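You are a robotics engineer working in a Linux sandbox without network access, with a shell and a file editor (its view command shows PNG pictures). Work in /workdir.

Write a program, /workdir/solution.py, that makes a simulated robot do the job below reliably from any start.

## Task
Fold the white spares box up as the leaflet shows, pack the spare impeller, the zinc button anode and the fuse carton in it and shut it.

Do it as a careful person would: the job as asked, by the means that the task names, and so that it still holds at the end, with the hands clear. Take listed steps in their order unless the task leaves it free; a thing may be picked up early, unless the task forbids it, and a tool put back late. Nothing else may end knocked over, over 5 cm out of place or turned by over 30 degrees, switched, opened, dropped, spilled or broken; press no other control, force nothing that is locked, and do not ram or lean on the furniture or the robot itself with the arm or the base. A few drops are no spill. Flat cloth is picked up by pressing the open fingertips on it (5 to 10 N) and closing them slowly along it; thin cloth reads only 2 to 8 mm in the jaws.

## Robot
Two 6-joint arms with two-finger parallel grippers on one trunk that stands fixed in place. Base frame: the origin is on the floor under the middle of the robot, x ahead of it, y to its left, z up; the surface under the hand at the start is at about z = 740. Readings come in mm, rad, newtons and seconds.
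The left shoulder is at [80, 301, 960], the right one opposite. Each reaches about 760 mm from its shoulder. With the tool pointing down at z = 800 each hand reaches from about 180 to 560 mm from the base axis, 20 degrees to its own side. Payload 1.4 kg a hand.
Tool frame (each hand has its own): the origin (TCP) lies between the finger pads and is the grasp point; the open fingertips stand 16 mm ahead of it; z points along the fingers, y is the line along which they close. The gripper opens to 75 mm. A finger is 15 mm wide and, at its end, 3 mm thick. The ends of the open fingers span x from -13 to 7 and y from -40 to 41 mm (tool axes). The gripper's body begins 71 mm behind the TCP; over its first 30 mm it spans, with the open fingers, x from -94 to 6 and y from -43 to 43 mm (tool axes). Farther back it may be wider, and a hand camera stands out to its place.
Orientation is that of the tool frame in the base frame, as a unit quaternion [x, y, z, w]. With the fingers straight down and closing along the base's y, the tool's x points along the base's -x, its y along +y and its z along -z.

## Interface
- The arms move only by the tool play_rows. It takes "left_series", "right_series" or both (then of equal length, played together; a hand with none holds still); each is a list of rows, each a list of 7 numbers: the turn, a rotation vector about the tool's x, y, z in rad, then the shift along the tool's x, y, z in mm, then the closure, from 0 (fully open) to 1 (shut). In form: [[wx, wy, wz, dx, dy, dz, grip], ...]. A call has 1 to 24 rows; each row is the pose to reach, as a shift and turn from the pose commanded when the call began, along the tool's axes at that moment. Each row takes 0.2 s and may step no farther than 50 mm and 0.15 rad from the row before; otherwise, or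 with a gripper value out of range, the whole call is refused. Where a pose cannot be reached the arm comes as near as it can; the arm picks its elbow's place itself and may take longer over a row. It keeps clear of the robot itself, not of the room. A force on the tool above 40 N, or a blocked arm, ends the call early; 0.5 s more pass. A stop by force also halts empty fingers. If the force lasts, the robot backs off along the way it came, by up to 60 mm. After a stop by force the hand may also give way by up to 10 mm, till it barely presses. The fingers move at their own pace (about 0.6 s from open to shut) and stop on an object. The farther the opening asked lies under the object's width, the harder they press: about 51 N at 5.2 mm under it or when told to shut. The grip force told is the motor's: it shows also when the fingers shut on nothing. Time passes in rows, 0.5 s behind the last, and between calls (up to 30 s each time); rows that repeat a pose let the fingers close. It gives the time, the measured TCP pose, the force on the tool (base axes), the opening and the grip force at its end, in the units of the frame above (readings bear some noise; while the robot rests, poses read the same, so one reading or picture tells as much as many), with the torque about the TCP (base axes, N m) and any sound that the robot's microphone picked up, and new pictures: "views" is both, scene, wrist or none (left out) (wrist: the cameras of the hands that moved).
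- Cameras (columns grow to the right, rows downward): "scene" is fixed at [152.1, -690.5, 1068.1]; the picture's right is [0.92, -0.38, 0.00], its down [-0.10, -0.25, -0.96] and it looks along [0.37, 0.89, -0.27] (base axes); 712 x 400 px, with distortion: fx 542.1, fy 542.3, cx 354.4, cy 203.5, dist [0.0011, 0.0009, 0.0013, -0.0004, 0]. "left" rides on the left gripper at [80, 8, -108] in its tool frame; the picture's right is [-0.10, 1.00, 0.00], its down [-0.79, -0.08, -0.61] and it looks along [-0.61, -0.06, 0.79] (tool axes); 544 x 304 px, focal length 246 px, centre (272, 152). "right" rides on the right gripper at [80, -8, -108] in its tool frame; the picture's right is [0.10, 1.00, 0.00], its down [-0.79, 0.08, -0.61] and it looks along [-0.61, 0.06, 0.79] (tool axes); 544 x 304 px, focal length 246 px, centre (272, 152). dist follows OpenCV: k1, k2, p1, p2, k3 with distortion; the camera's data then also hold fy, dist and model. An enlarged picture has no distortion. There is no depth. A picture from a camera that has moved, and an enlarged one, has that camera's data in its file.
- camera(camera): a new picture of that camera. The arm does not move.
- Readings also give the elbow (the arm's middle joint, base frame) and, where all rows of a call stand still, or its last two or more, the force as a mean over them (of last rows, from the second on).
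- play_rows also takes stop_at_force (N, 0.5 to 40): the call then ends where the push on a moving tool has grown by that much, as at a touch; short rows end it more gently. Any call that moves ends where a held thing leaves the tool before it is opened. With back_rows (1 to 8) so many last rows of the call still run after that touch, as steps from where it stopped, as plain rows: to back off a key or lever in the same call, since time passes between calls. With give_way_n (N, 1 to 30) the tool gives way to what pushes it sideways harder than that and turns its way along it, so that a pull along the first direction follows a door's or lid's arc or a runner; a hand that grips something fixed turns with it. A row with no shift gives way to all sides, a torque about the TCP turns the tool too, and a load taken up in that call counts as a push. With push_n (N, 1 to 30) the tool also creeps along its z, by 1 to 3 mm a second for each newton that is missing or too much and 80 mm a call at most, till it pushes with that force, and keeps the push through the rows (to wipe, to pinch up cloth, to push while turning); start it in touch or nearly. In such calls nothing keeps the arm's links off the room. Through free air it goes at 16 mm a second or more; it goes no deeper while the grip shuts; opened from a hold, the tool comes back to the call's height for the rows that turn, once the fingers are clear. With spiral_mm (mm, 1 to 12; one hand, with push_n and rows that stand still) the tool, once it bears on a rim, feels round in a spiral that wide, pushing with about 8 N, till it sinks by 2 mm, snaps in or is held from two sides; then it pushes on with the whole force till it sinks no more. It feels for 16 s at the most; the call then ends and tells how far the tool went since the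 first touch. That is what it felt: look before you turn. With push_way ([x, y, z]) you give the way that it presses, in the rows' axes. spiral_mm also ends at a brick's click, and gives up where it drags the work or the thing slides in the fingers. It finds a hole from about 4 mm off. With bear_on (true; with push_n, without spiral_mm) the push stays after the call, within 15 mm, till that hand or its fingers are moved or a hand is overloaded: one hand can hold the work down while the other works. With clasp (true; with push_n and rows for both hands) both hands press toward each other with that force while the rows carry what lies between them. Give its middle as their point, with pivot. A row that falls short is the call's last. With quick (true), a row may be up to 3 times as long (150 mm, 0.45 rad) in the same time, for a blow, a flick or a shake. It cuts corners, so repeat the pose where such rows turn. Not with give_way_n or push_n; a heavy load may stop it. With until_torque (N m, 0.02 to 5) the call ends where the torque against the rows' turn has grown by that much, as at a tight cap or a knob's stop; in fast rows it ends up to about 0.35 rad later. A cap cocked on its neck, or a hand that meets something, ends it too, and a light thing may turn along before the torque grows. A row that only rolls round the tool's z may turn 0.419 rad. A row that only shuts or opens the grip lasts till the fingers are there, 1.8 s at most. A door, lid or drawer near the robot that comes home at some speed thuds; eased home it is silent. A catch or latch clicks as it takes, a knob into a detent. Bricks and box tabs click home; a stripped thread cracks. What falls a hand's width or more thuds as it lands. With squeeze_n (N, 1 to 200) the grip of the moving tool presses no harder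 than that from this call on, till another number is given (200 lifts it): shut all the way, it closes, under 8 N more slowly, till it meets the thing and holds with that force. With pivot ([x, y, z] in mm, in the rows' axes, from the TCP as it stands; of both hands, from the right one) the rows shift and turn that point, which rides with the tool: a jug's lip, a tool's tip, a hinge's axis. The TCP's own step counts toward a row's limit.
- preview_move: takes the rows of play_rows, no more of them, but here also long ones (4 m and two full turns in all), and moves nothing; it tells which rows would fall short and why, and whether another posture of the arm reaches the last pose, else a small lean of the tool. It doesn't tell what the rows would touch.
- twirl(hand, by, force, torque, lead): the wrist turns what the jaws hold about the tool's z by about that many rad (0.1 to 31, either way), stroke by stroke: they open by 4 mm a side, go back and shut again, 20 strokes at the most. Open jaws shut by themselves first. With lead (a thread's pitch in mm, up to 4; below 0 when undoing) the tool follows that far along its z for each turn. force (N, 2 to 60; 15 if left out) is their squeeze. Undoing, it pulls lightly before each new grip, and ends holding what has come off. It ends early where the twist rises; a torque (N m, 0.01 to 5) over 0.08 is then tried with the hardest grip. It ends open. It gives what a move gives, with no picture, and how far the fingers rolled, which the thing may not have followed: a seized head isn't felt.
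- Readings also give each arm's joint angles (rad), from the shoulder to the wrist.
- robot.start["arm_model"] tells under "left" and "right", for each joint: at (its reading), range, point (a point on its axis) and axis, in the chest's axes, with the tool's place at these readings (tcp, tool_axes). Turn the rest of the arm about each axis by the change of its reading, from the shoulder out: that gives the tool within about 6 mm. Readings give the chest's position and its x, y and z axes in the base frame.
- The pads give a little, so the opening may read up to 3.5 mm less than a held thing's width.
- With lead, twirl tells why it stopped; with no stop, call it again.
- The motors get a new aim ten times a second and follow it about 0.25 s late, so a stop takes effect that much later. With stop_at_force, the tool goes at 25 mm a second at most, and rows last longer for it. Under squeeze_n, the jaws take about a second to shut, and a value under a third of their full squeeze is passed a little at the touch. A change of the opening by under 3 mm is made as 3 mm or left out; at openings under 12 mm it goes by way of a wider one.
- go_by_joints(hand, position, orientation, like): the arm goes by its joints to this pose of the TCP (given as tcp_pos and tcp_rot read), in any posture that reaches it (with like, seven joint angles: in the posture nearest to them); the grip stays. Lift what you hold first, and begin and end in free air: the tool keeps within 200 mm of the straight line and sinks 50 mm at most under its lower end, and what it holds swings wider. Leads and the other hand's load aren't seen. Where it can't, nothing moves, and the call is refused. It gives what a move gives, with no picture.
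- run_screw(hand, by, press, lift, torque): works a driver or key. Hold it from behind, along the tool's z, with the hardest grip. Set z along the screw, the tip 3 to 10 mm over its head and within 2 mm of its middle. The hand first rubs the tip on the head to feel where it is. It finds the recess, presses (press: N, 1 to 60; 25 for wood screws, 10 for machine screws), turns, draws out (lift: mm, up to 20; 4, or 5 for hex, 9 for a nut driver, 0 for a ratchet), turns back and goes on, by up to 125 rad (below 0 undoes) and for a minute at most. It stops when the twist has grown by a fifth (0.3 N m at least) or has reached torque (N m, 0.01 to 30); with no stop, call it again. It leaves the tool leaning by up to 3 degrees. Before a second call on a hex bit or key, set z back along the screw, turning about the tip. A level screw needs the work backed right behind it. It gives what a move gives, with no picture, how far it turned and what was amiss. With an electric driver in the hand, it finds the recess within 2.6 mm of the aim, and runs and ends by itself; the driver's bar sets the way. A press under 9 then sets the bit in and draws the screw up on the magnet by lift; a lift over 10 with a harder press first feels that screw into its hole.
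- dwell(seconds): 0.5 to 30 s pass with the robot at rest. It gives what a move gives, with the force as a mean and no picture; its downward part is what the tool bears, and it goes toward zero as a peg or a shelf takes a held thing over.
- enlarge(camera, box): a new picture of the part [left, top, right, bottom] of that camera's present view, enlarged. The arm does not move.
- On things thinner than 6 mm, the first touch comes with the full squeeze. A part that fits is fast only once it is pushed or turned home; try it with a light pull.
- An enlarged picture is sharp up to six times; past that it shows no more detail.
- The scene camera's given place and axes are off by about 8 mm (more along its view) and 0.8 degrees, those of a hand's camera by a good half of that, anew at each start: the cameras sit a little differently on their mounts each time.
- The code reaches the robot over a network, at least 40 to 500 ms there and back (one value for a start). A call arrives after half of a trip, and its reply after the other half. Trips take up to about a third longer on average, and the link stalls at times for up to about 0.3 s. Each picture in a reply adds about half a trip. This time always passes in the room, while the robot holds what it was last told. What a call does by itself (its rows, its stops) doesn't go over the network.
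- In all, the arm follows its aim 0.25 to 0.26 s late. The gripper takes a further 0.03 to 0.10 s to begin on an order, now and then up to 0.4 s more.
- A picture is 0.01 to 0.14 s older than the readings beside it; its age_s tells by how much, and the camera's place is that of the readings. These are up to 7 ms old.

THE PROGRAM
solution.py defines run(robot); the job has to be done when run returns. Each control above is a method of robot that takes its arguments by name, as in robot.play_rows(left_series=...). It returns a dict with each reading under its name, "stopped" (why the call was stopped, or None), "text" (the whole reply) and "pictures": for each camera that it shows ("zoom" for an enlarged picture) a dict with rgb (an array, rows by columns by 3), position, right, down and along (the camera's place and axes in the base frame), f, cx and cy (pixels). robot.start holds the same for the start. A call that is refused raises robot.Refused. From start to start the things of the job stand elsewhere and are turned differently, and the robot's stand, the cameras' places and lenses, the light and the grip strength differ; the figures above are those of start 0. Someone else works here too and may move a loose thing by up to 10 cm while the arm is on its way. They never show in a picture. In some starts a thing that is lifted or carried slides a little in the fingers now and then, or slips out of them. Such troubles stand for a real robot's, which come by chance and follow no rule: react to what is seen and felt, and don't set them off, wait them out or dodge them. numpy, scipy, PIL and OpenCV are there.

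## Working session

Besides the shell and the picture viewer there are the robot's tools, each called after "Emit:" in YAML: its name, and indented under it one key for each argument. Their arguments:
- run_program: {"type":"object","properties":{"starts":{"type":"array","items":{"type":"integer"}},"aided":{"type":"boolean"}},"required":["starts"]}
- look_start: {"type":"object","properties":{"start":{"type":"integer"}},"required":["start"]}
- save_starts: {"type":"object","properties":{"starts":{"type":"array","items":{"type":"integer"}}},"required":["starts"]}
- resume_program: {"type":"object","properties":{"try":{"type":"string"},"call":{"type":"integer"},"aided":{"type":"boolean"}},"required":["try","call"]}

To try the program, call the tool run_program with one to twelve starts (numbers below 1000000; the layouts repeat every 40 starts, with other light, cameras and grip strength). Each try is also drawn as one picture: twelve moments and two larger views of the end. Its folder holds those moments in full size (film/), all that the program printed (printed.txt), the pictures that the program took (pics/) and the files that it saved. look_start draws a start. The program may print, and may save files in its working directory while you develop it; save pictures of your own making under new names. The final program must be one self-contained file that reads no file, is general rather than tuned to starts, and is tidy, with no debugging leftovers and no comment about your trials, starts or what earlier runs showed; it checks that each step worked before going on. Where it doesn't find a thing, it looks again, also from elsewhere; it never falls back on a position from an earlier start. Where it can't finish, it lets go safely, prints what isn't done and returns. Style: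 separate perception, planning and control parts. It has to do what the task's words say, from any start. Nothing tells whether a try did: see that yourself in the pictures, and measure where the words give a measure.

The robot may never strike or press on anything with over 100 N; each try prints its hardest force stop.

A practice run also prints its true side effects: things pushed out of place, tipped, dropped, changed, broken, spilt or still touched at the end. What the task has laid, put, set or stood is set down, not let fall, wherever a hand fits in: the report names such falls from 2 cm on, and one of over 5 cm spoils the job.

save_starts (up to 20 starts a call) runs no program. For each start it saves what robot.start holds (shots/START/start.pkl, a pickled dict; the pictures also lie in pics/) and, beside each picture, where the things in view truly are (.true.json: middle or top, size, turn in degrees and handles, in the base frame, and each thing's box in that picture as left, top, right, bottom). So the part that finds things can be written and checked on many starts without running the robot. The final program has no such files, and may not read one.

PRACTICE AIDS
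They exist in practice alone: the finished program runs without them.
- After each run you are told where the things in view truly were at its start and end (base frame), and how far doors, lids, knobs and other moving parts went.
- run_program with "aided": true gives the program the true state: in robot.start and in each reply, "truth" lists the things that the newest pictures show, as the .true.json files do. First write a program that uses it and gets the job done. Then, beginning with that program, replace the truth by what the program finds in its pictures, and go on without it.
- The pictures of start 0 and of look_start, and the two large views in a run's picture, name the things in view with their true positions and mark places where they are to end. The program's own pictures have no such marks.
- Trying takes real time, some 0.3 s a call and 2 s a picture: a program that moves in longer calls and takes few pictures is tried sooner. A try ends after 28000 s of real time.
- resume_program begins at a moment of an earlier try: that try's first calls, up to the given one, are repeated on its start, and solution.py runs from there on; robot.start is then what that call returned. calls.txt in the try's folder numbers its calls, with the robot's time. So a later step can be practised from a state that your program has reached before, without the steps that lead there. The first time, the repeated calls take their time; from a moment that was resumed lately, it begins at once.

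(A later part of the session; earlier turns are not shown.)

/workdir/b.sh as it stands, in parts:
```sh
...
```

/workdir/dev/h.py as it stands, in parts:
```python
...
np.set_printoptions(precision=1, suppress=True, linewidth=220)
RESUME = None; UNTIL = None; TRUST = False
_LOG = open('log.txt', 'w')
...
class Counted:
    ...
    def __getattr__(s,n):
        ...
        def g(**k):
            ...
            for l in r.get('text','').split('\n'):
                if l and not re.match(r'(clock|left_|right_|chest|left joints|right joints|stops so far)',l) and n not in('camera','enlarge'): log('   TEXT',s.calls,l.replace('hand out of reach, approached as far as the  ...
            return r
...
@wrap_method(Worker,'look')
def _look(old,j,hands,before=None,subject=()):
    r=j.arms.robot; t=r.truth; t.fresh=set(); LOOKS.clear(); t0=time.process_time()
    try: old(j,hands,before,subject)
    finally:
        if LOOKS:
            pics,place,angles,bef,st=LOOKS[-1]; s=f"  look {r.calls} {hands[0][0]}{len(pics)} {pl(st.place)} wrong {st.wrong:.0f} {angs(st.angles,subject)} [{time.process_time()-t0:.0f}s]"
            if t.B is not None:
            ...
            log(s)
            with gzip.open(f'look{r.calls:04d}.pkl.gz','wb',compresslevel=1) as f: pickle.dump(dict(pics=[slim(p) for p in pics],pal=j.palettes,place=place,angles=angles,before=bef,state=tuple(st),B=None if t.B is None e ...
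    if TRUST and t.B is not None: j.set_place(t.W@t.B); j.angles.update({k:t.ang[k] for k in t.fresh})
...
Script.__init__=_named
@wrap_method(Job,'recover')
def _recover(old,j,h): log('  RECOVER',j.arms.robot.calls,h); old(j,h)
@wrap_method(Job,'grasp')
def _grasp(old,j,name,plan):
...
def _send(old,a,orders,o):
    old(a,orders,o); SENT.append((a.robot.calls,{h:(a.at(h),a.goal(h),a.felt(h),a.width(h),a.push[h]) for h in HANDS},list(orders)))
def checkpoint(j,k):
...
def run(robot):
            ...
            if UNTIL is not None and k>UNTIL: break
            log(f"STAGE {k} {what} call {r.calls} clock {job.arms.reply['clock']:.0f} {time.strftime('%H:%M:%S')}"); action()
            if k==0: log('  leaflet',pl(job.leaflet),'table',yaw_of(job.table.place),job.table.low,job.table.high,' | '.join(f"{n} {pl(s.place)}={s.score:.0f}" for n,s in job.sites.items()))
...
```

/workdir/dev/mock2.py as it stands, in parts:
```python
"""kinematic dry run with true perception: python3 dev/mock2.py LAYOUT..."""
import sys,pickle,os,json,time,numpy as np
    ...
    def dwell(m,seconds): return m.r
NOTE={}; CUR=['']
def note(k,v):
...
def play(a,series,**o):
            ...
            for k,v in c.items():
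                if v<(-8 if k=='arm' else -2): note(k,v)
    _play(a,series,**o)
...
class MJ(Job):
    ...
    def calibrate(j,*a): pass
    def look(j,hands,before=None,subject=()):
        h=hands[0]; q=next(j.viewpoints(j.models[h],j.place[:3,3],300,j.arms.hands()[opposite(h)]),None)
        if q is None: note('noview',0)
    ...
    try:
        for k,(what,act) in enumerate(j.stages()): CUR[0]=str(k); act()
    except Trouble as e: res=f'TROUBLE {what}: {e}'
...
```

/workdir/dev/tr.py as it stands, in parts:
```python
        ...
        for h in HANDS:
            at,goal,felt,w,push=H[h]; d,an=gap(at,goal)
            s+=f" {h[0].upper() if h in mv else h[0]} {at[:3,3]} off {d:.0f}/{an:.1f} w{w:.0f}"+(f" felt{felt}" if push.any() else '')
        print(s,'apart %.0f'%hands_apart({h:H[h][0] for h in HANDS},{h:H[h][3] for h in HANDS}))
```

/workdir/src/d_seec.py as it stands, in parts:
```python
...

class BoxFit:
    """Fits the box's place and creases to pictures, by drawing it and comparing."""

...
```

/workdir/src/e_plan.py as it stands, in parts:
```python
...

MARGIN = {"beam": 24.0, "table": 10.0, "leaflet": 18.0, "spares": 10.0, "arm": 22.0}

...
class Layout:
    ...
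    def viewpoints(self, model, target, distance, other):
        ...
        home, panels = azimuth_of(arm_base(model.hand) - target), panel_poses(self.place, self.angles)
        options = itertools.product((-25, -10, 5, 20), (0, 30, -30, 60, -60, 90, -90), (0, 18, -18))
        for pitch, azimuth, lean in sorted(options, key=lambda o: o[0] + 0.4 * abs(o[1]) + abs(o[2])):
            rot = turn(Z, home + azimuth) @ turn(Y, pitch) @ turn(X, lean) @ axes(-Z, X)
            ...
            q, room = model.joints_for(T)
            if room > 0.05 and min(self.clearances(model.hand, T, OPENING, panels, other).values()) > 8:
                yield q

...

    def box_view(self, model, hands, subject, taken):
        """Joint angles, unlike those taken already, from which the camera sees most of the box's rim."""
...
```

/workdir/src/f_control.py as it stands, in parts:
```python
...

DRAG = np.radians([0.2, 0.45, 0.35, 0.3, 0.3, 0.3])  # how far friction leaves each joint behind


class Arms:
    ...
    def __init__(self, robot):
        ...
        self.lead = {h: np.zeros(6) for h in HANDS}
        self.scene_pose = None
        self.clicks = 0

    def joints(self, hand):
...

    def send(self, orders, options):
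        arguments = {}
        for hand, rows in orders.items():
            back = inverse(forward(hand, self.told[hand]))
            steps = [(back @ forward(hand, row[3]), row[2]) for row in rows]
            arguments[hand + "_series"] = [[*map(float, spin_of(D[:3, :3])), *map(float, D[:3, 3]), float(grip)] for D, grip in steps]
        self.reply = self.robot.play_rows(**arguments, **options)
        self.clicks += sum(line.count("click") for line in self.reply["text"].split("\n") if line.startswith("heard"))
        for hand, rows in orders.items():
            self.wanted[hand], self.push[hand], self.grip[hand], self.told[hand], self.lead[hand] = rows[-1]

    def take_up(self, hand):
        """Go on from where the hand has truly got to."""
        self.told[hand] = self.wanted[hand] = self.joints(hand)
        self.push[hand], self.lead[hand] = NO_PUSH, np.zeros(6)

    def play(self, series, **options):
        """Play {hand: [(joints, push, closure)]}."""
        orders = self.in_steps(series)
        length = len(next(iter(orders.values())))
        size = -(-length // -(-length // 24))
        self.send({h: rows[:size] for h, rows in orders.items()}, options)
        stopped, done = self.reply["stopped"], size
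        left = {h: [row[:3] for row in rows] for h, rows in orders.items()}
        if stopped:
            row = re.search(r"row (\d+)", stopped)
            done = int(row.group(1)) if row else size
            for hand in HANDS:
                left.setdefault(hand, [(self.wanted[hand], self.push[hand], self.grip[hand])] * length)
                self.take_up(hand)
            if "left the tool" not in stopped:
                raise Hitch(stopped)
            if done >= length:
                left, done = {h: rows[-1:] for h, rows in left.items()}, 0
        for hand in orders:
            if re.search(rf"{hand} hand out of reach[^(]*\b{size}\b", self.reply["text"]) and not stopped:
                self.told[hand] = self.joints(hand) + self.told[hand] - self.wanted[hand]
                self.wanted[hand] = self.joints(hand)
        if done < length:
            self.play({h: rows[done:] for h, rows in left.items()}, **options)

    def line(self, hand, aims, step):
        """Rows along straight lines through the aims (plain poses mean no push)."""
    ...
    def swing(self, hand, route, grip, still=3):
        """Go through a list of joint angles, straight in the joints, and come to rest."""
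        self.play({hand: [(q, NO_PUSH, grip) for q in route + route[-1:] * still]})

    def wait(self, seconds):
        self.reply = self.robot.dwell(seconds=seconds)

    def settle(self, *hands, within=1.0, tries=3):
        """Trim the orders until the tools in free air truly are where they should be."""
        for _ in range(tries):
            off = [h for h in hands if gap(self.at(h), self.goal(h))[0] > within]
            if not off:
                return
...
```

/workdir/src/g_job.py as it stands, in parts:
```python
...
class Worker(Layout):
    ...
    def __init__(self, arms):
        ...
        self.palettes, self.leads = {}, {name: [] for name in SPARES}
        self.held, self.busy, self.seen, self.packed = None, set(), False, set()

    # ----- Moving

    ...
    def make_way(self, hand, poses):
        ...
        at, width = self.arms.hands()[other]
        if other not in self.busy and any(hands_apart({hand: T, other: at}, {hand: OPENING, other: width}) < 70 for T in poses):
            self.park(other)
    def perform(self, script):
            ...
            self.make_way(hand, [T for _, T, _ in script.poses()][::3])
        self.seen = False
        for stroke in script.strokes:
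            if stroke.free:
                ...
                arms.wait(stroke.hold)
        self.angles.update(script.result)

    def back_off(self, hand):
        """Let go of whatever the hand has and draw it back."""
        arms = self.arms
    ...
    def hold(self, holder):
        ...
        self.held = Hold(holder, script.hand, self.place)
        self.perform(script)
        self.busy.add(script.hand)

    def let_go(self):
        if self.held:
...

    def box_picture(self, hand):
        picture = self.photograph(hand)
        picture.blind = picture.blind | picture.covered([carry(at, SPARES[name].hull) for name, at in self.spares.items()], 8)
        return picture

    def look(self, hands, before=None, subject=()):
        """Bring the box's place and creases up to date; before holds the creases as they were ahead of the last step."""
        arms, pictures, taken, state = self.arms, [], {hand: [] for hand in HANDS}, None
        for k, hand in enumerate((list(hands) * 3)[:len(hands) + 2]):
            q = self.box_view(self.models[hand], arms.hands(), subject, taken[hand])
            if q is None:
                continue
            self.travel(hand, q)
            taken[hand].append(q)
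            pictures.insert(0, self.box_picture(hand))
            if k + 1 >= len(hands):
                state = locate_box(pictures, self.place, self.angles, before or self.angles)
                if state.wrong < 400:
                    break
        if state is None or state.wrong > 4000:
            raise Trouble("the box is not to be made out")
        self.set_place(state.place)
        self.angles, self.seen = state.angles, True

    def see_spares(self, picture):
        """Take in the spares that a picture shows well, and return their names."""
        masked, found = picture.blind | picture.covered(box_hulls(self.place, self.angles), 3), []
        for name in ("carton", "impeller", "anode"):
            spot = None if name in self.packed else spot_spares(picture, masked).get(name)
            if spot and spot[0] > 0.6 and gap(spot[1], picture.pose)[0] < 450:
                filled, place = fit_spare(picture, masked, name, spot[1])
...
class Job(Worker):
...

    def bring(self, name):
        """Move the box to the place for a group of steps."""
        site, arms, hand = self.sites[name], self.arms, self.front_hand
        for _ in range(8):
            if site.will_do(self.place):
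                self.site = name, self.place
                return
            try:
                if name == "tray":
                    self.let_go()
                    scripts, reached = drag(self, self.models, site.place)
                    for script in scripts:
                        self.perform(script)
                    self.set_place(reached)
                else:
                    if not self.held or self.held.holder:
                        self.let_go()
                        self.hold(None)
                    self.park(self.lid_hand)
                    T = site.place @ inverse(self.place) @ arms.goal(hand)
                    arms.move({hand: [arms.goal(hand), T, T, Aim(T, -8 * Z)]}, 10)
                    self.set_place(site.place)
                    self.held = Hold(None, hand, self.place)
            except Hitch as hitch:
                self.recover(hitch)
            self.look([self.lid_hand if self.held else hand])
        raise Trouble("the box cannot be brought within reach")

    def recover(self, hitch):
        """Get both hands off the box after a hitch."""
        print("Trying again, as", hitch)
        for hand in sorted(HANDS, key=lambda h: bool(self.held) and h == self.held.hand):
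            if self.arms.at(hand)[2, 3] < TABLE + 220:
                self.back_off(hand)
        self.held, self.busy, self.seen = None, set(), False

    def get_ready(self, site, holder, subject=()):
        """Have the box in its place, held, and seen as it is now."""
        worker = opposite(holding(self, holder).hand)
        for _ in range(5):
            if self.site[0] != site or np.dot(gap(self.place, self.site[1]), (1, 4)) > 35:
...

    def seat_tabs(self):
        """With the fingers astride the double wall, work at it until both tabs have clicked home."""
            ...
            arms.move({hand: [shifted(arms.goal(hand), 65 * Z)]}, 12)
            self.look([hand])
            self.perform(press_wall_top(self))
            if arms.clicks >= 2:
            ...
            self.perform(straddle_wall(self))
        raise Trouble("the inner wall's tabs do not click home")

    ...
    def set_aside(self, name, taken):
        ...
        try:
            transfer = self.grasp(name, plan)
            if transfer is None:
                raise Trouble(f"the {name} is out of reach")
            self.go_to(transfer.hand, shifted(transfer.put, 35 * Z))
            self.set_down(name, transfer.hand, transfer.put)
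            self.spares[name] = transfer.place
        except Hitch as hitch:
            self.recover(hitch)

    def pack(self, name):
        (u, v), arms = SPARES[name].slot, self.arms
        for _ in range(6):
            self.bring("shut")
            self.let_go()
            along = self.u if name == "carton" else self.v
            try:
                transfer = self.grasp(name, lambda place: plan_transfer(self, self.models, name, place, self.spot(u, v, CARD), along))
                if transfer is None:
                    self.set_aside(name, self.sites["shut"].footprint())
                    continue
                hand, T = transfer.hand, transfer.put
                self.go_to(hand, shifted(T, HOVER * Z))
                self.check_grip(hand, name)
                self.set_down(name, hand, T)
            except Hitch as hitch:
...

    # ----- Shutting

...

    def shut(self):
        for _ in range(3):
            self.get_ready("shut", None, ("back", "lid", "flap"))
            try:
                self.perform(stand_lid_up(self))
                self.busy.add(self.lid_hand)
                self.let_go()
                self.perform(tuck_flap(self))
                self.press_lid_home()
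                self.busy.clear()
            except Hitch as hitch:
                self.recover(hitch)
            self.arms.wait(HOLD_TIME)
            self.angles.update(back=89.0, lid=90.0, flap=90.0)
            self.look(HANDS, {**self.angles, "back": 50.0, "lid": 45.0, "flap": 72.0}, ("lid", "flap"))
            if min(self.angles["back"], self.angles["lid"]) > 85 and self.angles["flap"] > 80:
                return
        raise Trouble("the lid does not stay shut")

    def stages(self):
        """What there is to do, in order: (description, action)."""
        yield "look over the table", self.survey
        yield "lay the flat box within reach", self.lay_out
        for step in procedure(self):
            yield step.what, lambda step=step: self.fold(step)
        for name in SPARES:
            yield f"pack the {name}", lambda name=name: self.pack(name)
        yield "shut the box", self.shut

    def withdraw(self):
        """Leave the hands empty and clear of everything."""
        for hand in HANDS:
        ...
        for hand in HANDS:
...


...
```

```bash
cd /workdir && python3 - <<'E'
import re
p='src/d_seec.py'; s=open(p).read()
s=s.replace('''class BoxFit:
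    """Fits the box''','''class Doubt:
    """How unsure pictures leave the box's place and the creases that matter, in units of what will do."""

    def __init__(self, shape, subject, pictures):
        names = list(subject) + [name for name in CREASES if name not in subject and abs(shape.angles[name]) > 3]
        self.spread = np.r_[6, 6, 2, [12 if name in subject else 3 for name in names]]
        self.enough = np.r_[1.6, 1.6, 0.6, [3.0] * len(subject)]
        self.shape, self.others = shape, [shape.changed(names, step) for step in np.diag(self.spread / 10)]
        self.known = np.eye(len(self.spread)) + sum(100 * shape.knowledge(picture, self.others) for picture in pictures)

    def left(self, another=None):
        known = self.known if another is None else self.known + 100 * self.shape.knowledge(another, self.others)
        return (self.spread * np.sqrt(np.diag(np.linalg.inv(known))))[:len(self.enough)] / self.enough


class BoxFit:
    """Fits the box''')
open(p,'w').write(s)

p='src/e_plan.py'; s=open(p).read()
a=s.index('    def box_view(')
s=s[:a]+'''    def box_view(self, model, hands, subject, pictures):
        """Joint angles from which the hand's camera would add most to what these pictures tell of the box."""
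        hand, hulls = model.hand, dict(zip(PANELS, box_hulls(self.place, self.angles)))
        doubt = Doubt(BoxShape(self.place, self.angles), subject, pictures)
        middle = hulls["floor"].mean(0) + 15 * Z
        targets = middle, (middle + np.vstack([hulls[name] for name in subject or PANELS]).mean(0)) / 2
        views = [q for target in targets for distance in (215, 275) for q in self.viewpoints(model, target, distance, hands[opposite(hand)])
                 if all(p.camera != hand or np.abs(p.joints - q).max() > 0.4 for p in pictures)]

        def rating(q):
            picture = copy.copy(model.lens)
            picture.pose = model.tool(q) @ model.camera_mount()
            picture.hidden = picture.covered(robot_hulls({**hands, hand: (model.tool(q), OPENING)}, hand), 4)
            picture.blind = self.blind(picture) | self.behind_spares(picture)
            return np.square(doubt.left(picture)).sum()

        return min(views[::1 + len(views) // 50], key=rating, default=None)
'''
s=s.replace('''    def box_view(self, model, hands''','''    def behind_spares(self, picture):
        return picture.covered([carry(at, SPARES[name].hull) for name, at in self.spares.items()], 8)

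    def box_view(self, model, hands''')
s=s.replace('''itertools.product((-25, -10, 5, 20), (0, 30''','''itertools.product((-40, -25, -10, 5, 20), (0, 30''')
s=s.replace('''key=lambda o: o[0] + 0.4 * abs(o[1]) + abs(o[2])):''','''key=lambda o: abs(o[0] + 28) + 0.4 * abs(o[1]) + abs(o[2])):''')
s=s.replace('''            if room > 0.05 and min(self.clearances(model.hand, T, OPENING, panels, other).values()) > 8:
                yield q''','''            if room > 0.05:
                room = self.clearances(model.hand, T, OPENING, panels, other)
                if min(room.values()) > 8 and room["arm"] > 25:
                    yield q''')
s=s.replace('"arm": 22.0}','"arm": 40.0}')
open(p,'w').write(s)

p='src/f_control.py'; s=open(p).read()
a=s.index('    def send('); b=s.index('    def line(')
s=s[:a]+'''    def send(self, orders, options):
        """Play the rows of one call; returns how many of them were played."""
        arguments = {}
        for hand, rows in orders.items():
            back = inverse(forward(hand, self.told[hand]))
            steps = [(back @ forward(hand, row[3]), row[2]) for row in rows]
            arguments[hand + "_series"] = [[*map(float, spin_of(D[:3, :3])), *map(float, D[:3, 3]), float(grip)] for D, grip in steps]
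        self.reply = self.robot.play_rows(**arguments, **options)
        text = self.reply["text"]
        self.clicks += sum(line.count("click") for line in text.split("\\n") if line.startswith("heard"))
        short = {hand: (float(far), np.degrees(float(angle))) for hand, far, angle in
                 re.findall(r"(\\w+) hand out of reach.*?short by ([\\d.]+) mm and ([\\d.]+) rad", text)}
        done = min([len(rows), *map(int, re.findall(r"(?:stopped in |\\()row (\\d+)", text))])
        for hand, rows in orders.items():
            told = ([self.told[hand]] + [row[3] for row in rows])[max(done - 1, 0)]
            self.wanted[hand], self.push[hand], self.grip[hand], self.told[hand], self.lead[hand] = rows[max(done - 1, 0)]
            if hand in short:
                step = np.array(gap(forward(hand, told), forward(hand, self.told[hand])))
                missing = min(1.0, np.dot(short[hand], (1, 4)) / (step @ (1, 4) + 1e-6)) * (self.told[hand] - told)
                self.told[hand], self.wanted[hand] = self.told[hand] - missing, self.wanted[hand] - missing
                self.adrift.add(hand)
        if any(far > 8 or angle > 4 for far, angle in short.values()) and not self.reply["stopped"]:
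            raise Hitch(f"the {' and '.join(short)} arm cannot get there")
        return done

    def take_up(self, hand):
        """Go on from where the hand has truly got to."""
        self.told[hand] = self.wanted[hand] = self.joints(hand)
        self.push[hand], self.lead[hand] = NO_PUSH, np.zeros(6)
        self.adrift.add(hand)

    def anchor(self, hand):
        """Name the pose of a hand in free air afresh, after the robot has changed it by itself."""
        T = forward(hand, self.told[hand])
        try:
            self.reply = self.robot.go_by_joints(hand=hand, position=T[:3, 3].tolist(), like=list(self.reply[hand + "_joint angles"]),
                                                 orientation=Rotation.from_matrix(T[:3, :3]).as_quat().tolist())
            self.adrift.discard(hand)
        except self.robot.Refused:
            pass

    def play(self, series, **options):
        """Play {hand: [(joints, push, closure)]}."""
        orders = self.in_steps(series)
        length = len(next(iter(orders.values())))
        size = -(-length // -(-length // 24))
        done = self.send({h: rows[:size] for h, rows in orders.items()}, options)
        left = {h: [row[:3] for row in rows] for h, rows in orders.items()}
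        if stopped := self.reply["stopped"]:
            for hand in HANDS:
                left.setdefault(hand, [(self.wanted[hand], self.push[hand], self.grip[hand])] * length)
                self.take_up(hand)
            if "left the tool" not in stopped:
                raise Hitch(stopped)
            done = min(done, length - 1)
        if done < length:
            self.play({h: rows[done:] for h, rows in left.items()}, **options)

'''+s[b:]
s=s.replace('''        self.play({hand: [(q, NO_PUSH, grip) for q in route + route[-1:] * still]})
''','''        self.play({hand: [(q, NO_PUSH, grip) for q in route + route[-1:] * still]})
        if hand in self.adrift:
            self.anchor(hand)

    def ease(self, hand):
        """Lessen a lasting push, if it reads near the force at which the robot stops."""
        over = np.linalg.norm(self.reply[hand + "_wrist_force"]) - FIRM
        if over > 1 and self.push[hand].any():
            self.play({hand: [(self.wanted[hand], self.push[hand] * max(0.5, 1 - over / FIRM), self.grip[hand])] * 2})
''')
s=s.replace('''        self.scene_pose = None
        self.clicks = 0
''','''        self.scene_pose, self.clicks, self.adrift = None, 0, set()
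''')
s=s.replace('''  # how far friction leaves each joint behind
''','''  # how far friction leaves each joint behind
FIRM = 30.0  # N, as the motors read it
''')
open(p,'w').write(s)

p='src/g_job.py'; s=open(p).read()
a=s.index('    def box_picture('); b=s.index('    def see_spares(')
s=s[:a]+'''    def box_picture(self, hand):
        picture = self.photograph(hand)
        picture.hidden = picture.hidden | self.behind_spares(picture)
        picture.blind = picture.blind | picture.hidden
        return picture

    def look(self, hands, subject=(), otherwise=None, doubt=1.0):
        """Bring the box's place and creases up to date; the creases may also be otherwise, or in between."""
        arms, pictures, fit = self.arms, [], None
        expected, otherwise = dict(self.angles), {**self.angles, **(otherwise or {})}
        for hand in (list(hands) * 4)[:4]:
            if opposite(hand) not in self.busy:
                self.park(opposite(hand))
            q = self.box_view(self.models[hand], arms.hands(), subject, pictures)
            if q is None:
                continue
            self.travel(hand, q, OPEN)
            pictures.insert(0, self.box_picture(hand))
            fit = locate_box(pictures, self.place, expected, otherwise)
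            if fit.misfit() < 2 * GOOD_FIT:
                self.set_place(fit.shape.place)
                self.angles = dict(fit.shape.angles)
            if fit.misfit() < GOOD_FIT and Doubt(fit.shape, subject, pictures).left().max() < doubt:
                break
        if fit is None or fit.misfit() > 2 * GOOD_FIT:
            self.angles = expected
            raise Hitch("the box is not to be made out")
        self.seen = True

'''+s[b:]
s=s.replace("{hand: OPENING, other: width}) < 70 for T in poses)","{hand: OPENING, other: width}) < 90 for T in poses)")
s=s.replace('''        self.perform(script)
        self.busy.add(script.hand)
''','''        self.perform(script)
        self.busy.add(script.hand)
        self.arms.ease(script.hand)
''')
open(p,'w').write(s)
E
cat > dev/td.py <<'E'
import sys,time; sys.path.insert(0,'/workdir/dev')
from tl import *
for f in sorted(glob.glob(f'runs/{sys.argv[1]}/look*.gz')):
    R=rec(f); pics=prep(R); ang=dict(R['ang']); w=[k for k in CREASES if R['angles'][k]!=R['before'][k]]
    fit=locate_box(pics,R['place'],ang,ang); D=inverse(R['B'])@fit.shape.place; t=time.time()
    d=Doubt(fit.shape,w,pics); l=d.left()*d.enough
    print(f[-11:-7],len(pics),f"mis {fit.misfit():.2f} err({D[0,3]:.1f},{D[1,3]:.1f},{yaw_of(D):.1f})",l,w,f"{time.time()-t:.2f}s")
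E
python3 dev/td.py 054_start35
```

```text
0091 1 mis 0.64 err(0.9,-1.4,-0.3) [1.32 1.61 0.34] [] 0.03s
0105 1 mis 0.69 err(-0.3,-1.6,0.1) [1.64 1.29 0.3 ] [] 0.03s
0143 1 mis 0.65 err(3.6,0.1,-0.3) [1.27 1.51 0.29] [] 0.03s
0160 1 mis 0.64 err(3.4,-2.7,-0.2) [1.66 1.63 0.35 2.18 3.32] ['side-', 'front ear-'] 0.03s
0178 1 mis 0.78 err(2.5,-2.6,-0.2) [1.55 1.75 0.33 0.79 1.97] ['side+', 'front ear+'] 0.03s
0186 1 mis 0.81 err(0.9,-2.7,-0.1) [1.54 1.76 0.33] [] 0.02s
0196 1 mis 0.67 err(1.9,-1.0,-0.1) [1.47 1.57 0.3  5.63 4.35 6.77] ['side-', 'front ear-', 'back ear-'] 0.02s
0206 1 mis 1.03 err(4.1,-0.9,-0.4) [3.15 2.28 0.56 2.7  5.13 3.32] ['side+', 'front ear+', 'back ear+'] 0.03s
0215 1 mis 0.94 err(0.6,-2.3,-0.2) [1.79 2.19 0.42] [] 0.03s
0226 1 mis 2.03 err(-1.3,-0.1,0.4) [ 3.27  1.82  0.91 12.  ] ['front ear-'] 0.03s
0239 3 mis 0.64 err(-0.1,-0.5,-0.1) [1.15 0.72 0.21] [] 0.07s
0248 3 mis 0.46 err(0.4,-1.4,-0.1) [0.85 0.93 0.18 1.59] ['front ear+'] 0.08s
0255 1 mis 0.82 err(0.3,-2.4,0.1) [1.88 1.71 0.3 ] [] 0.03s
0271 3 mis 0.45 err(1.8,-1.2,-0.0) [0.97 0.98 0.17 0.84] ['front ear+'] 0.07s
0280 1 mis 0.51 err(1.4,-0.4,0.3) [1.54 1.68 0.31] [] 0.03s
0291 1 mis 0.55 err(3.0,-1.6,0.4) [ 1.52  1.58  0.3  12.  ] ['back ear-'] 0.03s
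0302 1 mis 0.60 err(1.8,-1.4,0.1) [1.57 1.46 0.31 1.83] ['back ear+'] 0.03s
0315 3 mis 0.46 err(2.7,-0.6,-0.1) [0.92 0.92 0.18] [] 0.08s
0327 1 mis 0.81 err(6.6,1.0,-0.2) [1.7  1.75 0.29 1.12] ['front'] 0.06s
0345 3 mis 1.30 err(2.1,3.6,-1.0) [1.13 1.08 0.22 0.66] ['front'] 0.09s
0356 3 mis 1.22 err(6.2,-3.1,-0.5) [0.81 1.   0.18] [] 0.08s
0368 1 mis 0.94 err(-1.1,0.5,-1.3) [ 1.99  2.17  0.51 12.  ] ['front'] 0.03s
0388 3 mis 0.74 err(2.5,0.6,-0.0) [0.85 0.91 0.18 2.02 8.42 8.68] ['front', 'top', 'inner'] 0.08s
0396 1 mis 1.10 err(5.8,4.1,-0.5) [1.46 1.6  0.28] [] 0.03s
0414 2 mis 0.78 err(-0.1,-1.2,0.5) [ 1.72  1.35  0.33  3.92 12.   12.  ] ['front', 'top', 'inner'] 0.06s
0428 3 mis 0.50 err(1.9,-1.6,0.0) [0.88 0.82 0.17] [] 0.08s
```

```bash
cd /workdir && python3 - <<'E'
p='src/g_job.py'; s=open(p).read()
def rep(a,b,n=1):
    global s
    assert s.count(a)>=1,a
    s=s.replace(a,b)
rep('''        self.held, self.busy, self.seen, self.packed = None, set(), False, set()
''','''        self.held, self.busy, self.seen, self.packed = None, set(), False, set()
        self.otherwise = {}  # the other angles that the creases worked since the last look may have
''')
rep('''        self.seen = False
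        for stroke in script.strokes:''','''        before = {**{name: self.angles[name] for name in script.result}, **self.otherwise}
        self.seen, self.otherwise = False, {**script.result, **self.otherwise}
        for stroke in script.strokes:''')
rep('''        self.angles.update(script.result)

    def back_off''','''        self.angles.update(script.result)
        self.otherwise = before

    def back_off''')
rep('''    def look(self, hands, subject=(), otherwise=None, doubt=1.0):
        """Bring the box's place and creases up to date; the creases may also be otherwise, or in between."""
        arms, pictures, fit = self.arms, [], None
        expected, otherwise = dict(self.angles), {**self.angles, **(otherwise or {})}
''','''    def look(self, hands, subject=(), doubt=1.0):
        """Bring the box's place and creases up to date, with an eye to the subject's creases."""
        arms, pictures, fit = self.arms, [], None
        expected, otherwise = dict(self.angles), {**self.angles, **self.otherwise}
''')
rep('''        self.seen = True

    def see_spares''','''        self.seen, self.otherwise = True, {}

    def see_spares''')
a=s.index('    def bring('); b=s.index('    def seat_tabs(')
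s=s[:a]+'''    def bring(self, name):
        """Move the box to the place for a group of steps."""
        site, arms, hand = self.sites[name], self.arms, self.front_hand
        for _ in range(8):
            if site.will_do(self.place):
                self.site = name, self.place
                return
            if name == "tray":
                self.let_go()
                scripts, reached = drag(self, self.models, site.place)
                for script in scripts:
                    self.perform(script)
                self.set_place(reached)
            else:
                if not self.held or self.held.holder:
                    self.let_go()
                    self.hold(None)
                self.park(self.lid_hand)
                T = site.place @ inverse(self.place) @ arms.goal(hand)
                arms.move({hand: [arms.goal(hand), T, T, Aim(T, -8 * Z)]}, 10)
                self.set_place(site.place)
                self.held = Hold(None, hand, self.place)
            self.look([self.lid_hand if self.held else hand])
        raise Trouble("the box cannot be brought within reach")

    def recover(self):
        """Get both hands off the box after a hitch, and see how it is now."""
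        for hand in sorted(HANDS, key=lambda h: bool(self.held) and h == self.held.hand):
            if self.arms.at(hand)[2, 3] < TABLE + 220:
                self.back_off(hand)
        self.held, self.busy, self.seen = None, set(), False
        if self.table:
            self.look(HANDS, list(self.otherwise))

    def persist(self, action, tries=6):
        """Do action(earlier tries) until it goes without a hitch."""
        for again in range(tries):
            try:
                if again:
                    self.recover()
                return action(again)
            except Hitch as hitch:
                print("A try failed, as", hitch)
        raise Trouble("all tries have failed")

    def get_ready(self, site, holder, subject=()):
        """Have the box in its place, held, and seen as it is now."""
        worker = opposite(holding(self, holder).hand)
        for _ in range(4):
            if self.site[0] != site or np.dot(gap(self.place, self.site[1]), (1, 4)) > 35:
                self.bring(site)
            if not self.held or self.held.holder != holder:
                self.let_go()
                self.hold(holder)
            if not self.seen:
                self.look([worker], subject)
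            if gap(self.place, self.held.place)[0] < 12:
                return
            self.let_go()
        raise Hitch("the box does not stay where it is held")

    def fold(self, step, again):
        def folded():
            return all(self.angles[name] >= least for name, least in step.least.items())

        if again and folded() and ("inner" not in step.least or self.arms.clicks >= 2):
            return
        self.get_ready(step.site, step.holder, step.least)
        script = step.plan(self, again)
        self.perform(script)
        if "inner" in step.least:
            self.seat_tabs()
        self.look([script.hand], step.least)
        if not folded():
            raise Hitch("the card does not stay folded")

'''+s[b:]
rep('''        raise Trouble("the inner wall's tabs do not click home")''','''        raise Hitch("the inner wall's tabs do not click home")''')
rep('''            self.look([hand])
            self.perform(press_wall_top(self))''','''            self.look([hand], doubt=0.8)
            self.perform(press_wall_top(self))''')
a=s.index('        try:\n            transfer = self.grasp(name, plan)'); b=s.index('    # ----- Shutting')
s=s[:a]+'''        transfer = self.grasp(name, plan)
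        if transfer is None:
            raise Trouble(f"the {name} is out of reach")
        self.go_to(transfer.hand, shifted(transfer.put, 35 * Z))
        self.set_down(name, transfer.hand, transfer.put)
        self.spares[name] = transfer.place

    def pack(self, name):
        (u, v), along = SPARES[name].slot, self.u if name == "carton" else self.v
        self.bring("shut")
        self.let_go()
        transfer = self.grasp(name, lambda place: plan_transfer(self, self.models, name, place, self.spot(u, v, CARD), along))
        if transfer is None:
            self.set_aside(name, self.sites["shut"].footprint())
            raise Hitch(f"the {name} had to be moved first")
        hand, T = transfer.hand, transfer.put
        self.go_to(hand, shifted(T, HOVER * Z))
        self.check_grip(hand, name)
        self.set_down(name, hand, T)
        self.spares[name] = transfer.place
        self.packed.add(name)
        self.look([hand])

'''+s[b:]
a=s.index('    def shut(self'); 
s=s[:a]+'''    def shut(self):
        self.get_ready("shut", None, ("back", "lid", "flap"))
        self.perform(stand_lid_up(self))
        self.busy.add(self.lid_hand)
        self.let_go()
        self.perform(tuck_flap(self))
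        self.press_lid_home()
        self.busy.clear()
        self.arms.wait(HOLD_TIME)
        self.angles.update(back=89.0, lid=90.0, flap=90.0)
        self.otherwise = {"back": 50.0, "lid": 45.0, "flap": 72.0}
        self.look(HANDS, ("lid", "flap"))
        if min(self.angles["back"], self.angles["lid"]) < 85 or self.angles["flap"] < 80:
            raise Hitch("the lid does not stay shut")

    def stages(self):
        """What there is to do, in order: (description, action that is told the number of earlier tries)."""
        yield "look over the table", lambda again: self.survey()
        yield "lay the flat box within reach", lambda again: self.lay_out()
        for step in procedure(self):
            yield step.what, lambda again, step=step: self.fold(step, again)
        for name in SPARES:
            yield f"pack the {name}", lambda again, name=name: name in self.packed or self.pack(name)
        yield "shut the box", lambda again: self.shut()

    def withdraw(self):
        """Leave the hands empty and clear of everything."""
        for hand in HANDS:
            if self.arms.at(hand)[2, 3] < TABLE + 120:
                self.back_off(hand)
        for hand in HANDS:
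            self.park(hand)


def run(robot):
    job = Job(Arms(robot))
    stages = job.stages()
    for what, action in stages:
        try:
            job.persist(action)
        except (Trouble, robot.Refused) as trouble:
            print(f"Stopped, as {trouble}. Not done:", "; ".join(dict.fromkeys([what] + [later for later, _ in stages])))
            break
    job.withdraw()
'''
open(p,'w').write(s)

p='dev/h.py'; s=open(p).read()
rep('''def _look(old,j,hands,before=None,subject=()):''','''def _look(old,j,hands,subject=(),doubt=1.0):''')
rep("old(j,hands,before,subject)","old(j,hands,subject,doubt)")
rep('''pics,place,angles,bef,st=LOOKS[-1]; s=f"  look {r.calls} {hands[0][0]}{len(pics)} {pl(st.place)} wrong {st.wrong:.0f} {angs''','''pics,place,angles,bef,fit=LOOKS[-1]; st=fit.shape; s=f"  look {r.calls} {hands[0][0]}{len(pics)} {pl(st.place)} mis {fit.misfit():.2f} d{Doubt(st,subject,pics).left().max():.1f} {angs''')
rep("state=tuple(st)","state=(st.place,st.angles)")
rep('''@wrap_method(Job,'recover')
def _recover(old,j,h): log('  RECOVER',j.arms.robot.calls,h); old(j,h)
''','''_print=print
def print(*a,**k):
    _print(*a,**k)
    if not k: _print('  PRINT',*a,file=_LOG,flush=True)
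@wrap_method(Arms,'ease')
def _ease(old,a,h):
    f=np.array(a.reply[h+'_wrist_force']); old(a,h); log('   hold reads',f,'->',np.array(a.reply[h+'_wrist_force']),'push',a.push[h])
''')
rep('''    old(a,orders,o); SENT.append((a.robot.calls,{h:(a.at(h),a.goal(h),a.felt(h),a.width(h),a.push[h]) for h in HANDS},list(orders)))''','''    try: return old(a,orders,o)
    finally: SENT.append((a.robot.calls,{h:(a.at(h),a.goal(h),a.felt(h),a.width(h),a.push[h],np.array(a.reply[h+'_wrist_force'])) for h in HANDS},list(orders)))''')
rep("{time.strftime('%H:%M:%S')}\"); action()","{time.strftime('%H:%M:%S')}\"); job.persist(action,TRIES)")
rep("RESUME = None;","TRIES = 2; RESUME = None;")
rep("if l and not re.match(r'(clock|left_|right_|chest|left joints|right joints|stops so far)',l)","if l and not re.match(r' *(clock|left_|right_|chest|left joints|right joints|stops so far)',l)")
rep(".replace('the arm would meet','meets')[:170]",".replace('the arm would meet','meets').replace('(the readings are from after the stop); the commanded pose is now the measured one','')[:170]")
open(p,'w').write(s)
p='dev/tr.py'; s=open(p).read()
rep("at,goal,felt,w,push=H[h]","at,goal,felt,w,push,*F=H[h]")
rep('''(f" felt{felt}" if push.any() else '')''','''(f" felt{felt}" if push.any() else '')+(f" F{np.linalg.norm(F[0]):.0f}" if F else '')''')
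open(p,'w').write(s)
p='dev/mock2.py'; s=open(p).read()
rep("def look(j,hands,before=None,subject=()):\n        h=hands[0]; q=next(j.viewpoints(j.models[h],j.place[:3,3],300,j.arms.hands()[opposite(h)]),None)",
"def look(j,hands,subject=(),doubt=1):\n        h=hands[0]; j.otherwise={}\n        if opposite(h) not in j.busy: j.park(opposite(h))\n        q=j.box_view(j.models[h],j.arms.hands(),subject,[]) if FULL else next(j.viewpoints(j.models[h],j.place[:3,3],275,j.arms.hands()[opposite(h)]),None)")
rep("CUR[0]=str(k); act()","CUR[0]=str(k); j.persist(act)")
rep("NOTE={};","FULL=os.environ.get('FULL'); NOTE={};")
rep("if v<(-8 if k=='arm' else -2)","if v<(-8 if k=='arm' else -2)")
open(p,'w').write(s)
E
./b.sh dev/h.py && time FULL=1 python3 dev/mock2.py 35
```

```text
35 ok 40s c247 t386,60=14 a[408,293]>[470,360] c[,422,-425]>[,430,-480] {'3:arm': -17, '4:arm': -36, '5:arm': -30, '6:arm': -11, '7:arm': -20, '8:arm': -11, '9:arm': -25, '11:arm': -36, '12:arm': -9, '19:arm': -13}
real	0m40.779s
user	0m40.689s
sys	0m0.184s
```

Emit:
run_program:
  starts: [35]
  aided: true

```text
start 35: the program ran to its end; ended at 408 s after 200 calls; force stops 0; side effects: none; picture: runs/057_start35/film.png
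truly, at the start (base frame, mm): white spares box middle [354.0, 55.0, 741.0], turned -178.0 degrees; spare impeller middle [314.0, 360.0, 751.0], turned 137.0 degrees; white spares box inside top [354.0, 53.0, 743.0], turned -178.0 degrees; zinc button anode middle [408.0, 293.0, 750.0], turned 128.0 degrees; fuse carton middle [422.0, -425.0, 750.0], turned 141.0 degrees; white spares box right back ear middle [234.0, -52.0, 741.0], turned to 0.0 degrees (shut 90.0, open 0.0); white spares box right lid wing middle [248.0, -153.0, 741.0], turned to 0.0 degrees (shut 90.0, open 0.0); white spares box back wall middle [357.0, -48.0, 741.0], turned to -0.0 degrees (shut 90.0, open 0.0); white spares box lid middle [361.0, -146.0, 741.0], turned to 0.0 degrees (shut 90.0, open 0.0); white spares box right side middle [231.0, 51.0, 741.0], turned to -0.0 degrees (shut 90.0, open 0.0); white spares box inner wall middle [348.0, 217.0, 741.0], turned to -0.0 degrees (shut 90.0, open 0.0); white spares box wall top middle [349.0, 188.0, 741.0], turned to -0.0 degrees (shut 90.0, open 0.0); white spares box front wall middle [350.0, 158.0, 741.0], turned to -0.0 degrees (shut 90.0, open 0.0); white spares box right front ear middle [227.0, 153.0, 741.0], turned to -0.0 degrees (shut 90.0, open 0.0); white spares box lid flap middle [364.0, -240.0, 741.0], turned to 0.0 degrees (shut 90.0, open 0.0); white spares box left back ear middle [480.0, -43.0, 741.0], turned to 0.0 degrees (shut 90.0, open 0.0)
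truly, at the end (base frame, mm): white spares box middle [385.0, 45.0, 742.0], turned -178.0 degrees; spare impeller middle [314.0, 360.0, 751.0], turned 137.0 degrees; white spares box inside top [385.0, 44.0, 743.0], turned -178.0 degrees; fuse carton middle [441.0, -474.0, 750.0], turned 155.0 degrees; white spares box right side middle [262.0, 40.0, 742.0], turned to 0.0 degrees (shut 90.0, open 0.0); white spares box back wall middle [389.0, -58.0, 742.0], turned to -0.1 degrees (shut 90.0, open 0.0); white spares box front wall middle [380.0, 148.0, 741.0], turned to 0.0 degrees (shut 90.0, open 0.0); white spares box right back ear middle [266.0, -62.0, 742.0], turned to -0.0 degrees (shut 90.0, open 0.0); white spares box right front ear middle [258.0, 143.0, 742.0], turned to 0.1 degrees (shut 90.0, open 0.0); white spares box wall top middle [379.0, 178.0, 742.0], turned to 0.2 degrees (shut 90.0, open 0.0); white spares box left side middle [508.0, 50.0, 742.0], turned to 0.0 degrees (shut 90.0, open 0.0); white spares box inner wall middle [378.0, 208.0, 742.0], turned to -0.0 degrees (shut 90.0, open 0.0); white spares box left back ear middle [512.0, -52.0, 742.0], turned to 0.0 degrees (shut 90.0, open 0.0); white spares box left front ear middle [503.0, 153.0, 742.0], turned to 0.1 degrees (shut 90.0, open 0.0); white spares box lid middle [393.0, -156.0, 741.0], turned to 0.1 degrees (shut 90.0, open 0.0); white spares box right lid wing middle [281.0, -164.0, 742.0], turned to 0.2 degrees (shut 90.0, open 0.0)
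truly, parts that move: white spares box right back ear turns from 90 (shut) to 0 (open) degrees: 0 at the start, 0 to 0 on the way, -0 at the end; white spares box right lid wing turns from 90 (shut) to 0 (open) degrees: 0 at the start, 0 to 0.2 on the way, 0.2 at the end; white spares box back wall turns from 90 (shut) to 0 (open) degrees: -0 at the start, -0.2 to -0 on the way, -0.1 at the end; white spares box lid turns from 90 (shut) to 0 (open) degrees: 0 at the start, 0 to 0.1 on the way, 0.1 at the end; white spares box right side turns from 90 (shut) to 0 (open) degrees: -0 at the start, -0 to -0 on the way, 0 at the end; white spares box inner wall turns from 90 (shut) to 0 (open) degrees: -0 at the start, -0 to -0 on the way, -0 at the end; white spares box wall top turns from 90 (shut) to 0 (open) degrees: -0 at the start, -0 to 0.2 on the way, 0.2 at the end; white spares box front wall turns from 90 (shut) to 0 (open) degrees: -0 at the start, -0 to -0 on the way, 0 at the end
FAILED lay the flat box within reach 200 Trouble('the box cannot be brought within reach')
```

```bash
cd /workdir && cut -c1-200 runs/057_start35/log.txt | head -60
```

```text
STAGE 0 look over the table call 0 clock 0 09:20:33
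  calibrate left 2-15 (347,49,-178.7) true (354,55,-178.0) misfit 1.01 tips True
  calibrate right 23-37 (347,49,-178.5) true (354,55,-178.0) misfit 0.81 tips True
  spares 47 r carton(412,-430,140.2) err[1.  0.6]
  spares 49 l impeller(309,357,0.0) err[-0.5  2.3]
  spares 51 l anode(402,288,0.0) err[-1.   0.5]
  leaflet (610,-45,-10.0) table 0.0 [ 221.8 -655.6] [861.8 644.4] tray (386,40,180.0)=14 | lid (358,20,180.0)=14 | wing+ (470,60,174.0)=14 | wing- (456,60,162.0)=14 | flap (456,60,168.0)=14 | shut (45
  saved 0 51
STAGE 1 lay the flat box within reach call 51 clock 108 09:21:28
  spares 53 r carton(413,-430,141.8) err[1.5 1.1]
  spares 55 r carton(414,-431,140.2) err[3.  0.1]
  grasp carton 59 ('right', '(412,-429,140.2)', 0, '->', '(427,-479,154.1)', 44.8)
  spares 65 l anode(402,290,0.0) err[-1.5  2.5]
  spares 70 l anode(404,288,0.0) err[1.  1.5]
  grasp anode 74 ('left', '(401,290,153.1)', 0, '->', '(467,340,-174.4)', 47.0)
  look 83 l1 (347,50,-178.7) mis 0.66 d0.9  [2s] err(-0.0,-0.6,-0.2) 
  script drag 83-88 w0.0
  script drag 88-96 w0.0
  look 99 l1 (374,42,-177.9) mis 0.67 d0.8  [2s] err(-1.1,-0.5,-0.3) 
  script drag 99-103 w0.0
  script drag 103-109 w0.0
  look 112 l1 (377,43,-177.7) mis 0.62 d0.8  [2s] err(-1.9,-1.5,-0.1) 
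  script drag 112-117 w0.0
  script drag 117-124 w0.0
  look 127 l1 (377,43,-177.8) mis 0.64 d0.8  [2s] err(-1.9,-2.3,-0.1) 
  script drag 127-132 w0.0
  script drag 132-140 w0.0
  look 143 l1 (377,43,-177.8) mis 0.62 d0.8  [2s] err(-1.1,-2.2,0.0) 
  script drag 143-147 w0.0
  script drag 147-155 w0.0
  look 158 l1 (378,42,-177.8) mis 0.62 d0.8  [2s] err(-1.8,-1.8,0.0) 
  script drag 158-161 w0.0
  script drag 161-169 w0.0
  look 172 l1 (377,42,-178.0) mis 0.65 d0.8  [2s] err(-1.3,-1.5,-0.1) 
  script drag 172-175 w0.0
  script drag 175-183 w0.0
  look 186 l1 (379,41,-178.1) mis 0.61 d0.8  [2s] err(-1.5,-1.5,-0.1) 
  script drag 186-189 w0.0
  script drag 189-197 w0.0
  look 200 l1 (380,41,-178.1) mis 0.62 d0.8  [2s] err(-1.8,-1.9,-0.0) 
  PRINT FAILED lay the flat box within reach 200 Trouble('the box cannot be brought within reach')
FAILED lay the flat box within reach Traceback (most recent call last):
  File "solution.py", line 2617, in run
    log(f"STAGE {k} {what} call {r.calls} clock {job.arms.reply['clock']:.0f} {time.strftime('%H:%M:%S')}"); job.persist(action,TRIES)
                                                                                                             ~~~~~~~~~~~^^^^^^^^^^^^^^
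  File "solution.py", line 2307, in persist
    return action(again)
  File "solution.py", line 2467, in <lambda>
    yield "lay the flat box within reach", lambda again: self.lay_out()
                                                         ~~~~~~~~~~~~^^
  File "solution.py", line 2260, in lay_out
    self.bring("tray")
    ~~~~~~~~~~^^^^^^^^
  File "solution.py", line 2290, in bring
    raise Trouble("the box cannot be brought within reach")
sol.Trouble: the box cannot be brought within reach
```

```bash
cd /workdir && python3 dev/tr.py 057_start35 86 124 | cut -c1-200
```

```text
86 L [343. 153. 787.] off 1/0.5 w0 F2 r [ 207. -496. 1034.] off 4/0.4 w55 F2 apart 437
87 L [343. 153. 785.] off 2/0.3 w0 F2 r [ 207. -496. 1034.] off 4/0.4 w55 F1 apart 436
88 L [343. 153. 767.] off 4/0.7 w0 F1 r [ 207. -496. 1034.] off 4/0.4 w55 F1 apart 435
89 l [343. 153. 767.] off 4/0.7 w0 F1 R [ 350. -153.  784.] off 3/0.4 w0 F1 apart 135
90 l [343. 153. 767.] off 4/0.7 w0 F1 R [ 350. -155.  783.] off 3/0.4 w0 F2 apart 137
91 l [343. 153. 767.] off 4/0.7 w0 F1 R [ 351. -155.  785.] off 1/0.3 w0 F2 apart 137
92 l [343. 153. 767.] off 4/0.7 w0 F1 R [ 351. -155.  786.] off 0/0.2 w0 F2 apart 137
93 l [343. 153. 767.] off 5/0.8 w0 F0 R [ 354. -154.  776.] off 5/0.6 w0 F1 apart 136
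94 L [342. 152. 757.] off 3/0.9 w0 felt[  0.  -0. -15.] F15 R [ 352. -156.  757.] off 2/0.1 w0 felt[ -0.   0. -13.] F9 apart 137
95 L [372. 147. 757.] off 18/4.4 w0 felt[  5.  -1. -12.] F16 R [ 396. -169.  757.] off 8/1.3 w0 felt[  3.  -1. -12.] F8 apart 145
96 L [389. 142. 780.] off 4/0.9 w0 F1 R [ 393. -169.  792.] off 10/0.9 w0 F1 apart 145
97 l [389. 142. 780.] off 4/0.9 w0 F0 R [ 206. -496. 1040.] off 9/1.4 w0 F1 apart 436
98 L [345.  30. 821.] off 4/0.9 w75 F2 r [ 206. -496. 1040.] off 9/1.4 w0 F1 apart 286
100 L [370. 146. 784.] off 2/1.0 w0 F4 r [ 205. -497. 1040.] off 9/1.3 w0 F0 apart 434
101 L [370. 145. 784.] off 2/0.6 w0 F0 r [ 206. -496. 1040.] off 9/1.4 w0 F1 apart 433
102 L [371. 144. 786.] off 1/0.5 w0 F0 r [ 206. -496. 1040.] off 9/1.4 w0 F1 apart 434
103 L [372. 144. 771.] off 2/0.5 w0 F2 r [ 205. -497. 1040.] off 9/1.3 w0 F1 apart 433
104 l [371. 143. 771.] off 2/0.5 w0 F1 R [ 388. -161.  793.] off 9/0.7 w0 F1 apart 141
105 l [371. 143. 771.] off 2/0.5 w0 F1 R [ 381. -164.  786.] off 1/0.2 w0 F0 apart 141
106 l [371. 143. 771.] off 2/0.5 w0 F1 R [ 380. -164.  772.] off 2/0.2 w0 F1 apart 142
107 L [370. 143. 757.] off 2/0.5 w0 felt[ -0.   0. -14.] F12 R [ 380. -166.  756.] off 4/0.2 w0 felt[ -0.   0. -12.] F12 apart 144
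108 L [375. 144. 757.] off 12/2.8 w0 felt[  5.  -0. -12.] F13 R [ 383. -168.  756.] off 5/0.4 w0 felt[  4.  -2. -10.] F12 apart 144
109 L [387. 140. 785.] off 3/0.8 w0 F1 R [ 385. -168.  786.] off 4/0.4 w0 F1 apart 147
110 l [388. 140. 785.] off 3/0.8 w0 F1 R [ 205. -498. 1031.] off 6/0.7 w0 F2 apart 438
111 L [348.  31. 826.] off 3/0.6 w75 F1 r [ 205. -498. 1031.] off 6/0.7 w0 F1 apart 290
113 L [372. 144. 787.] off 2/0.7 w0 F3 r [ 205. -498. 1031.] off 5/0.7 w0 F0 apart 436
114 L [373. 145. 787.] off 1/0.5 w0 F0 r [ 205. -498. 1032.] off 5/0.7 w0 F1 apart 437
115 L [374. 146. 787.] off 1/0.4 w0 F1 r [ 205. -498. 1032.] off 5/0.7 w0 F1 apart 437
116 L [373. 146. 786.] off 0/0.1 w0 F2 r [ 205. -498. 1032.] off 5/0.7 w0 F1 apart 437
117 L [371. 147. 767.] off 4/0.8 w0 F1 r [ 205. -498. 1032.] off 5/0.7 w0 F1 apart 436
118 l [371. 147. 767.] off 5/0.9 w0 F1 R [ 382. -166.  784.] off 5/0.2 w0 F0 apart 148
119 l [371. 147. 767.] off 5/0.9 w0 F0 R [ 385. -164.  787.] off 1/0.2 w0 F3 apart 146
120 l [371. 147. 767.] off 5/0.9 w0 F1 R [ 385. -162.  786.] off 0/0.0 w0 F2 apart 144
121 l [371. 147. 767.] off 5/0.9 w0 F2 R [ 386. -161.  773.] off 3/0.3 w0 F1 apart 142
122 L [371. 146. 757.] off 3/0.8 w0 felt[  0.  -0. -14.] F15 R [ 384. -161.  756.] off 3/0.1 w0 felt[ -0.   0. -13.] F11 apart 140
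123 L [375. 147. 757.] off 13/3.6 w0 felt[  5.  -1. -13.] F14 R [ 386. -165.  757.] off 3/0.5 w0 felt[  1.  -4. -13.] F12 apart 142
124 L [388. 142. 782.] off 2/0.7 w0 F0 R [ 390. -163.  788.] off 7/0.8 w0 F4 apart 142
```

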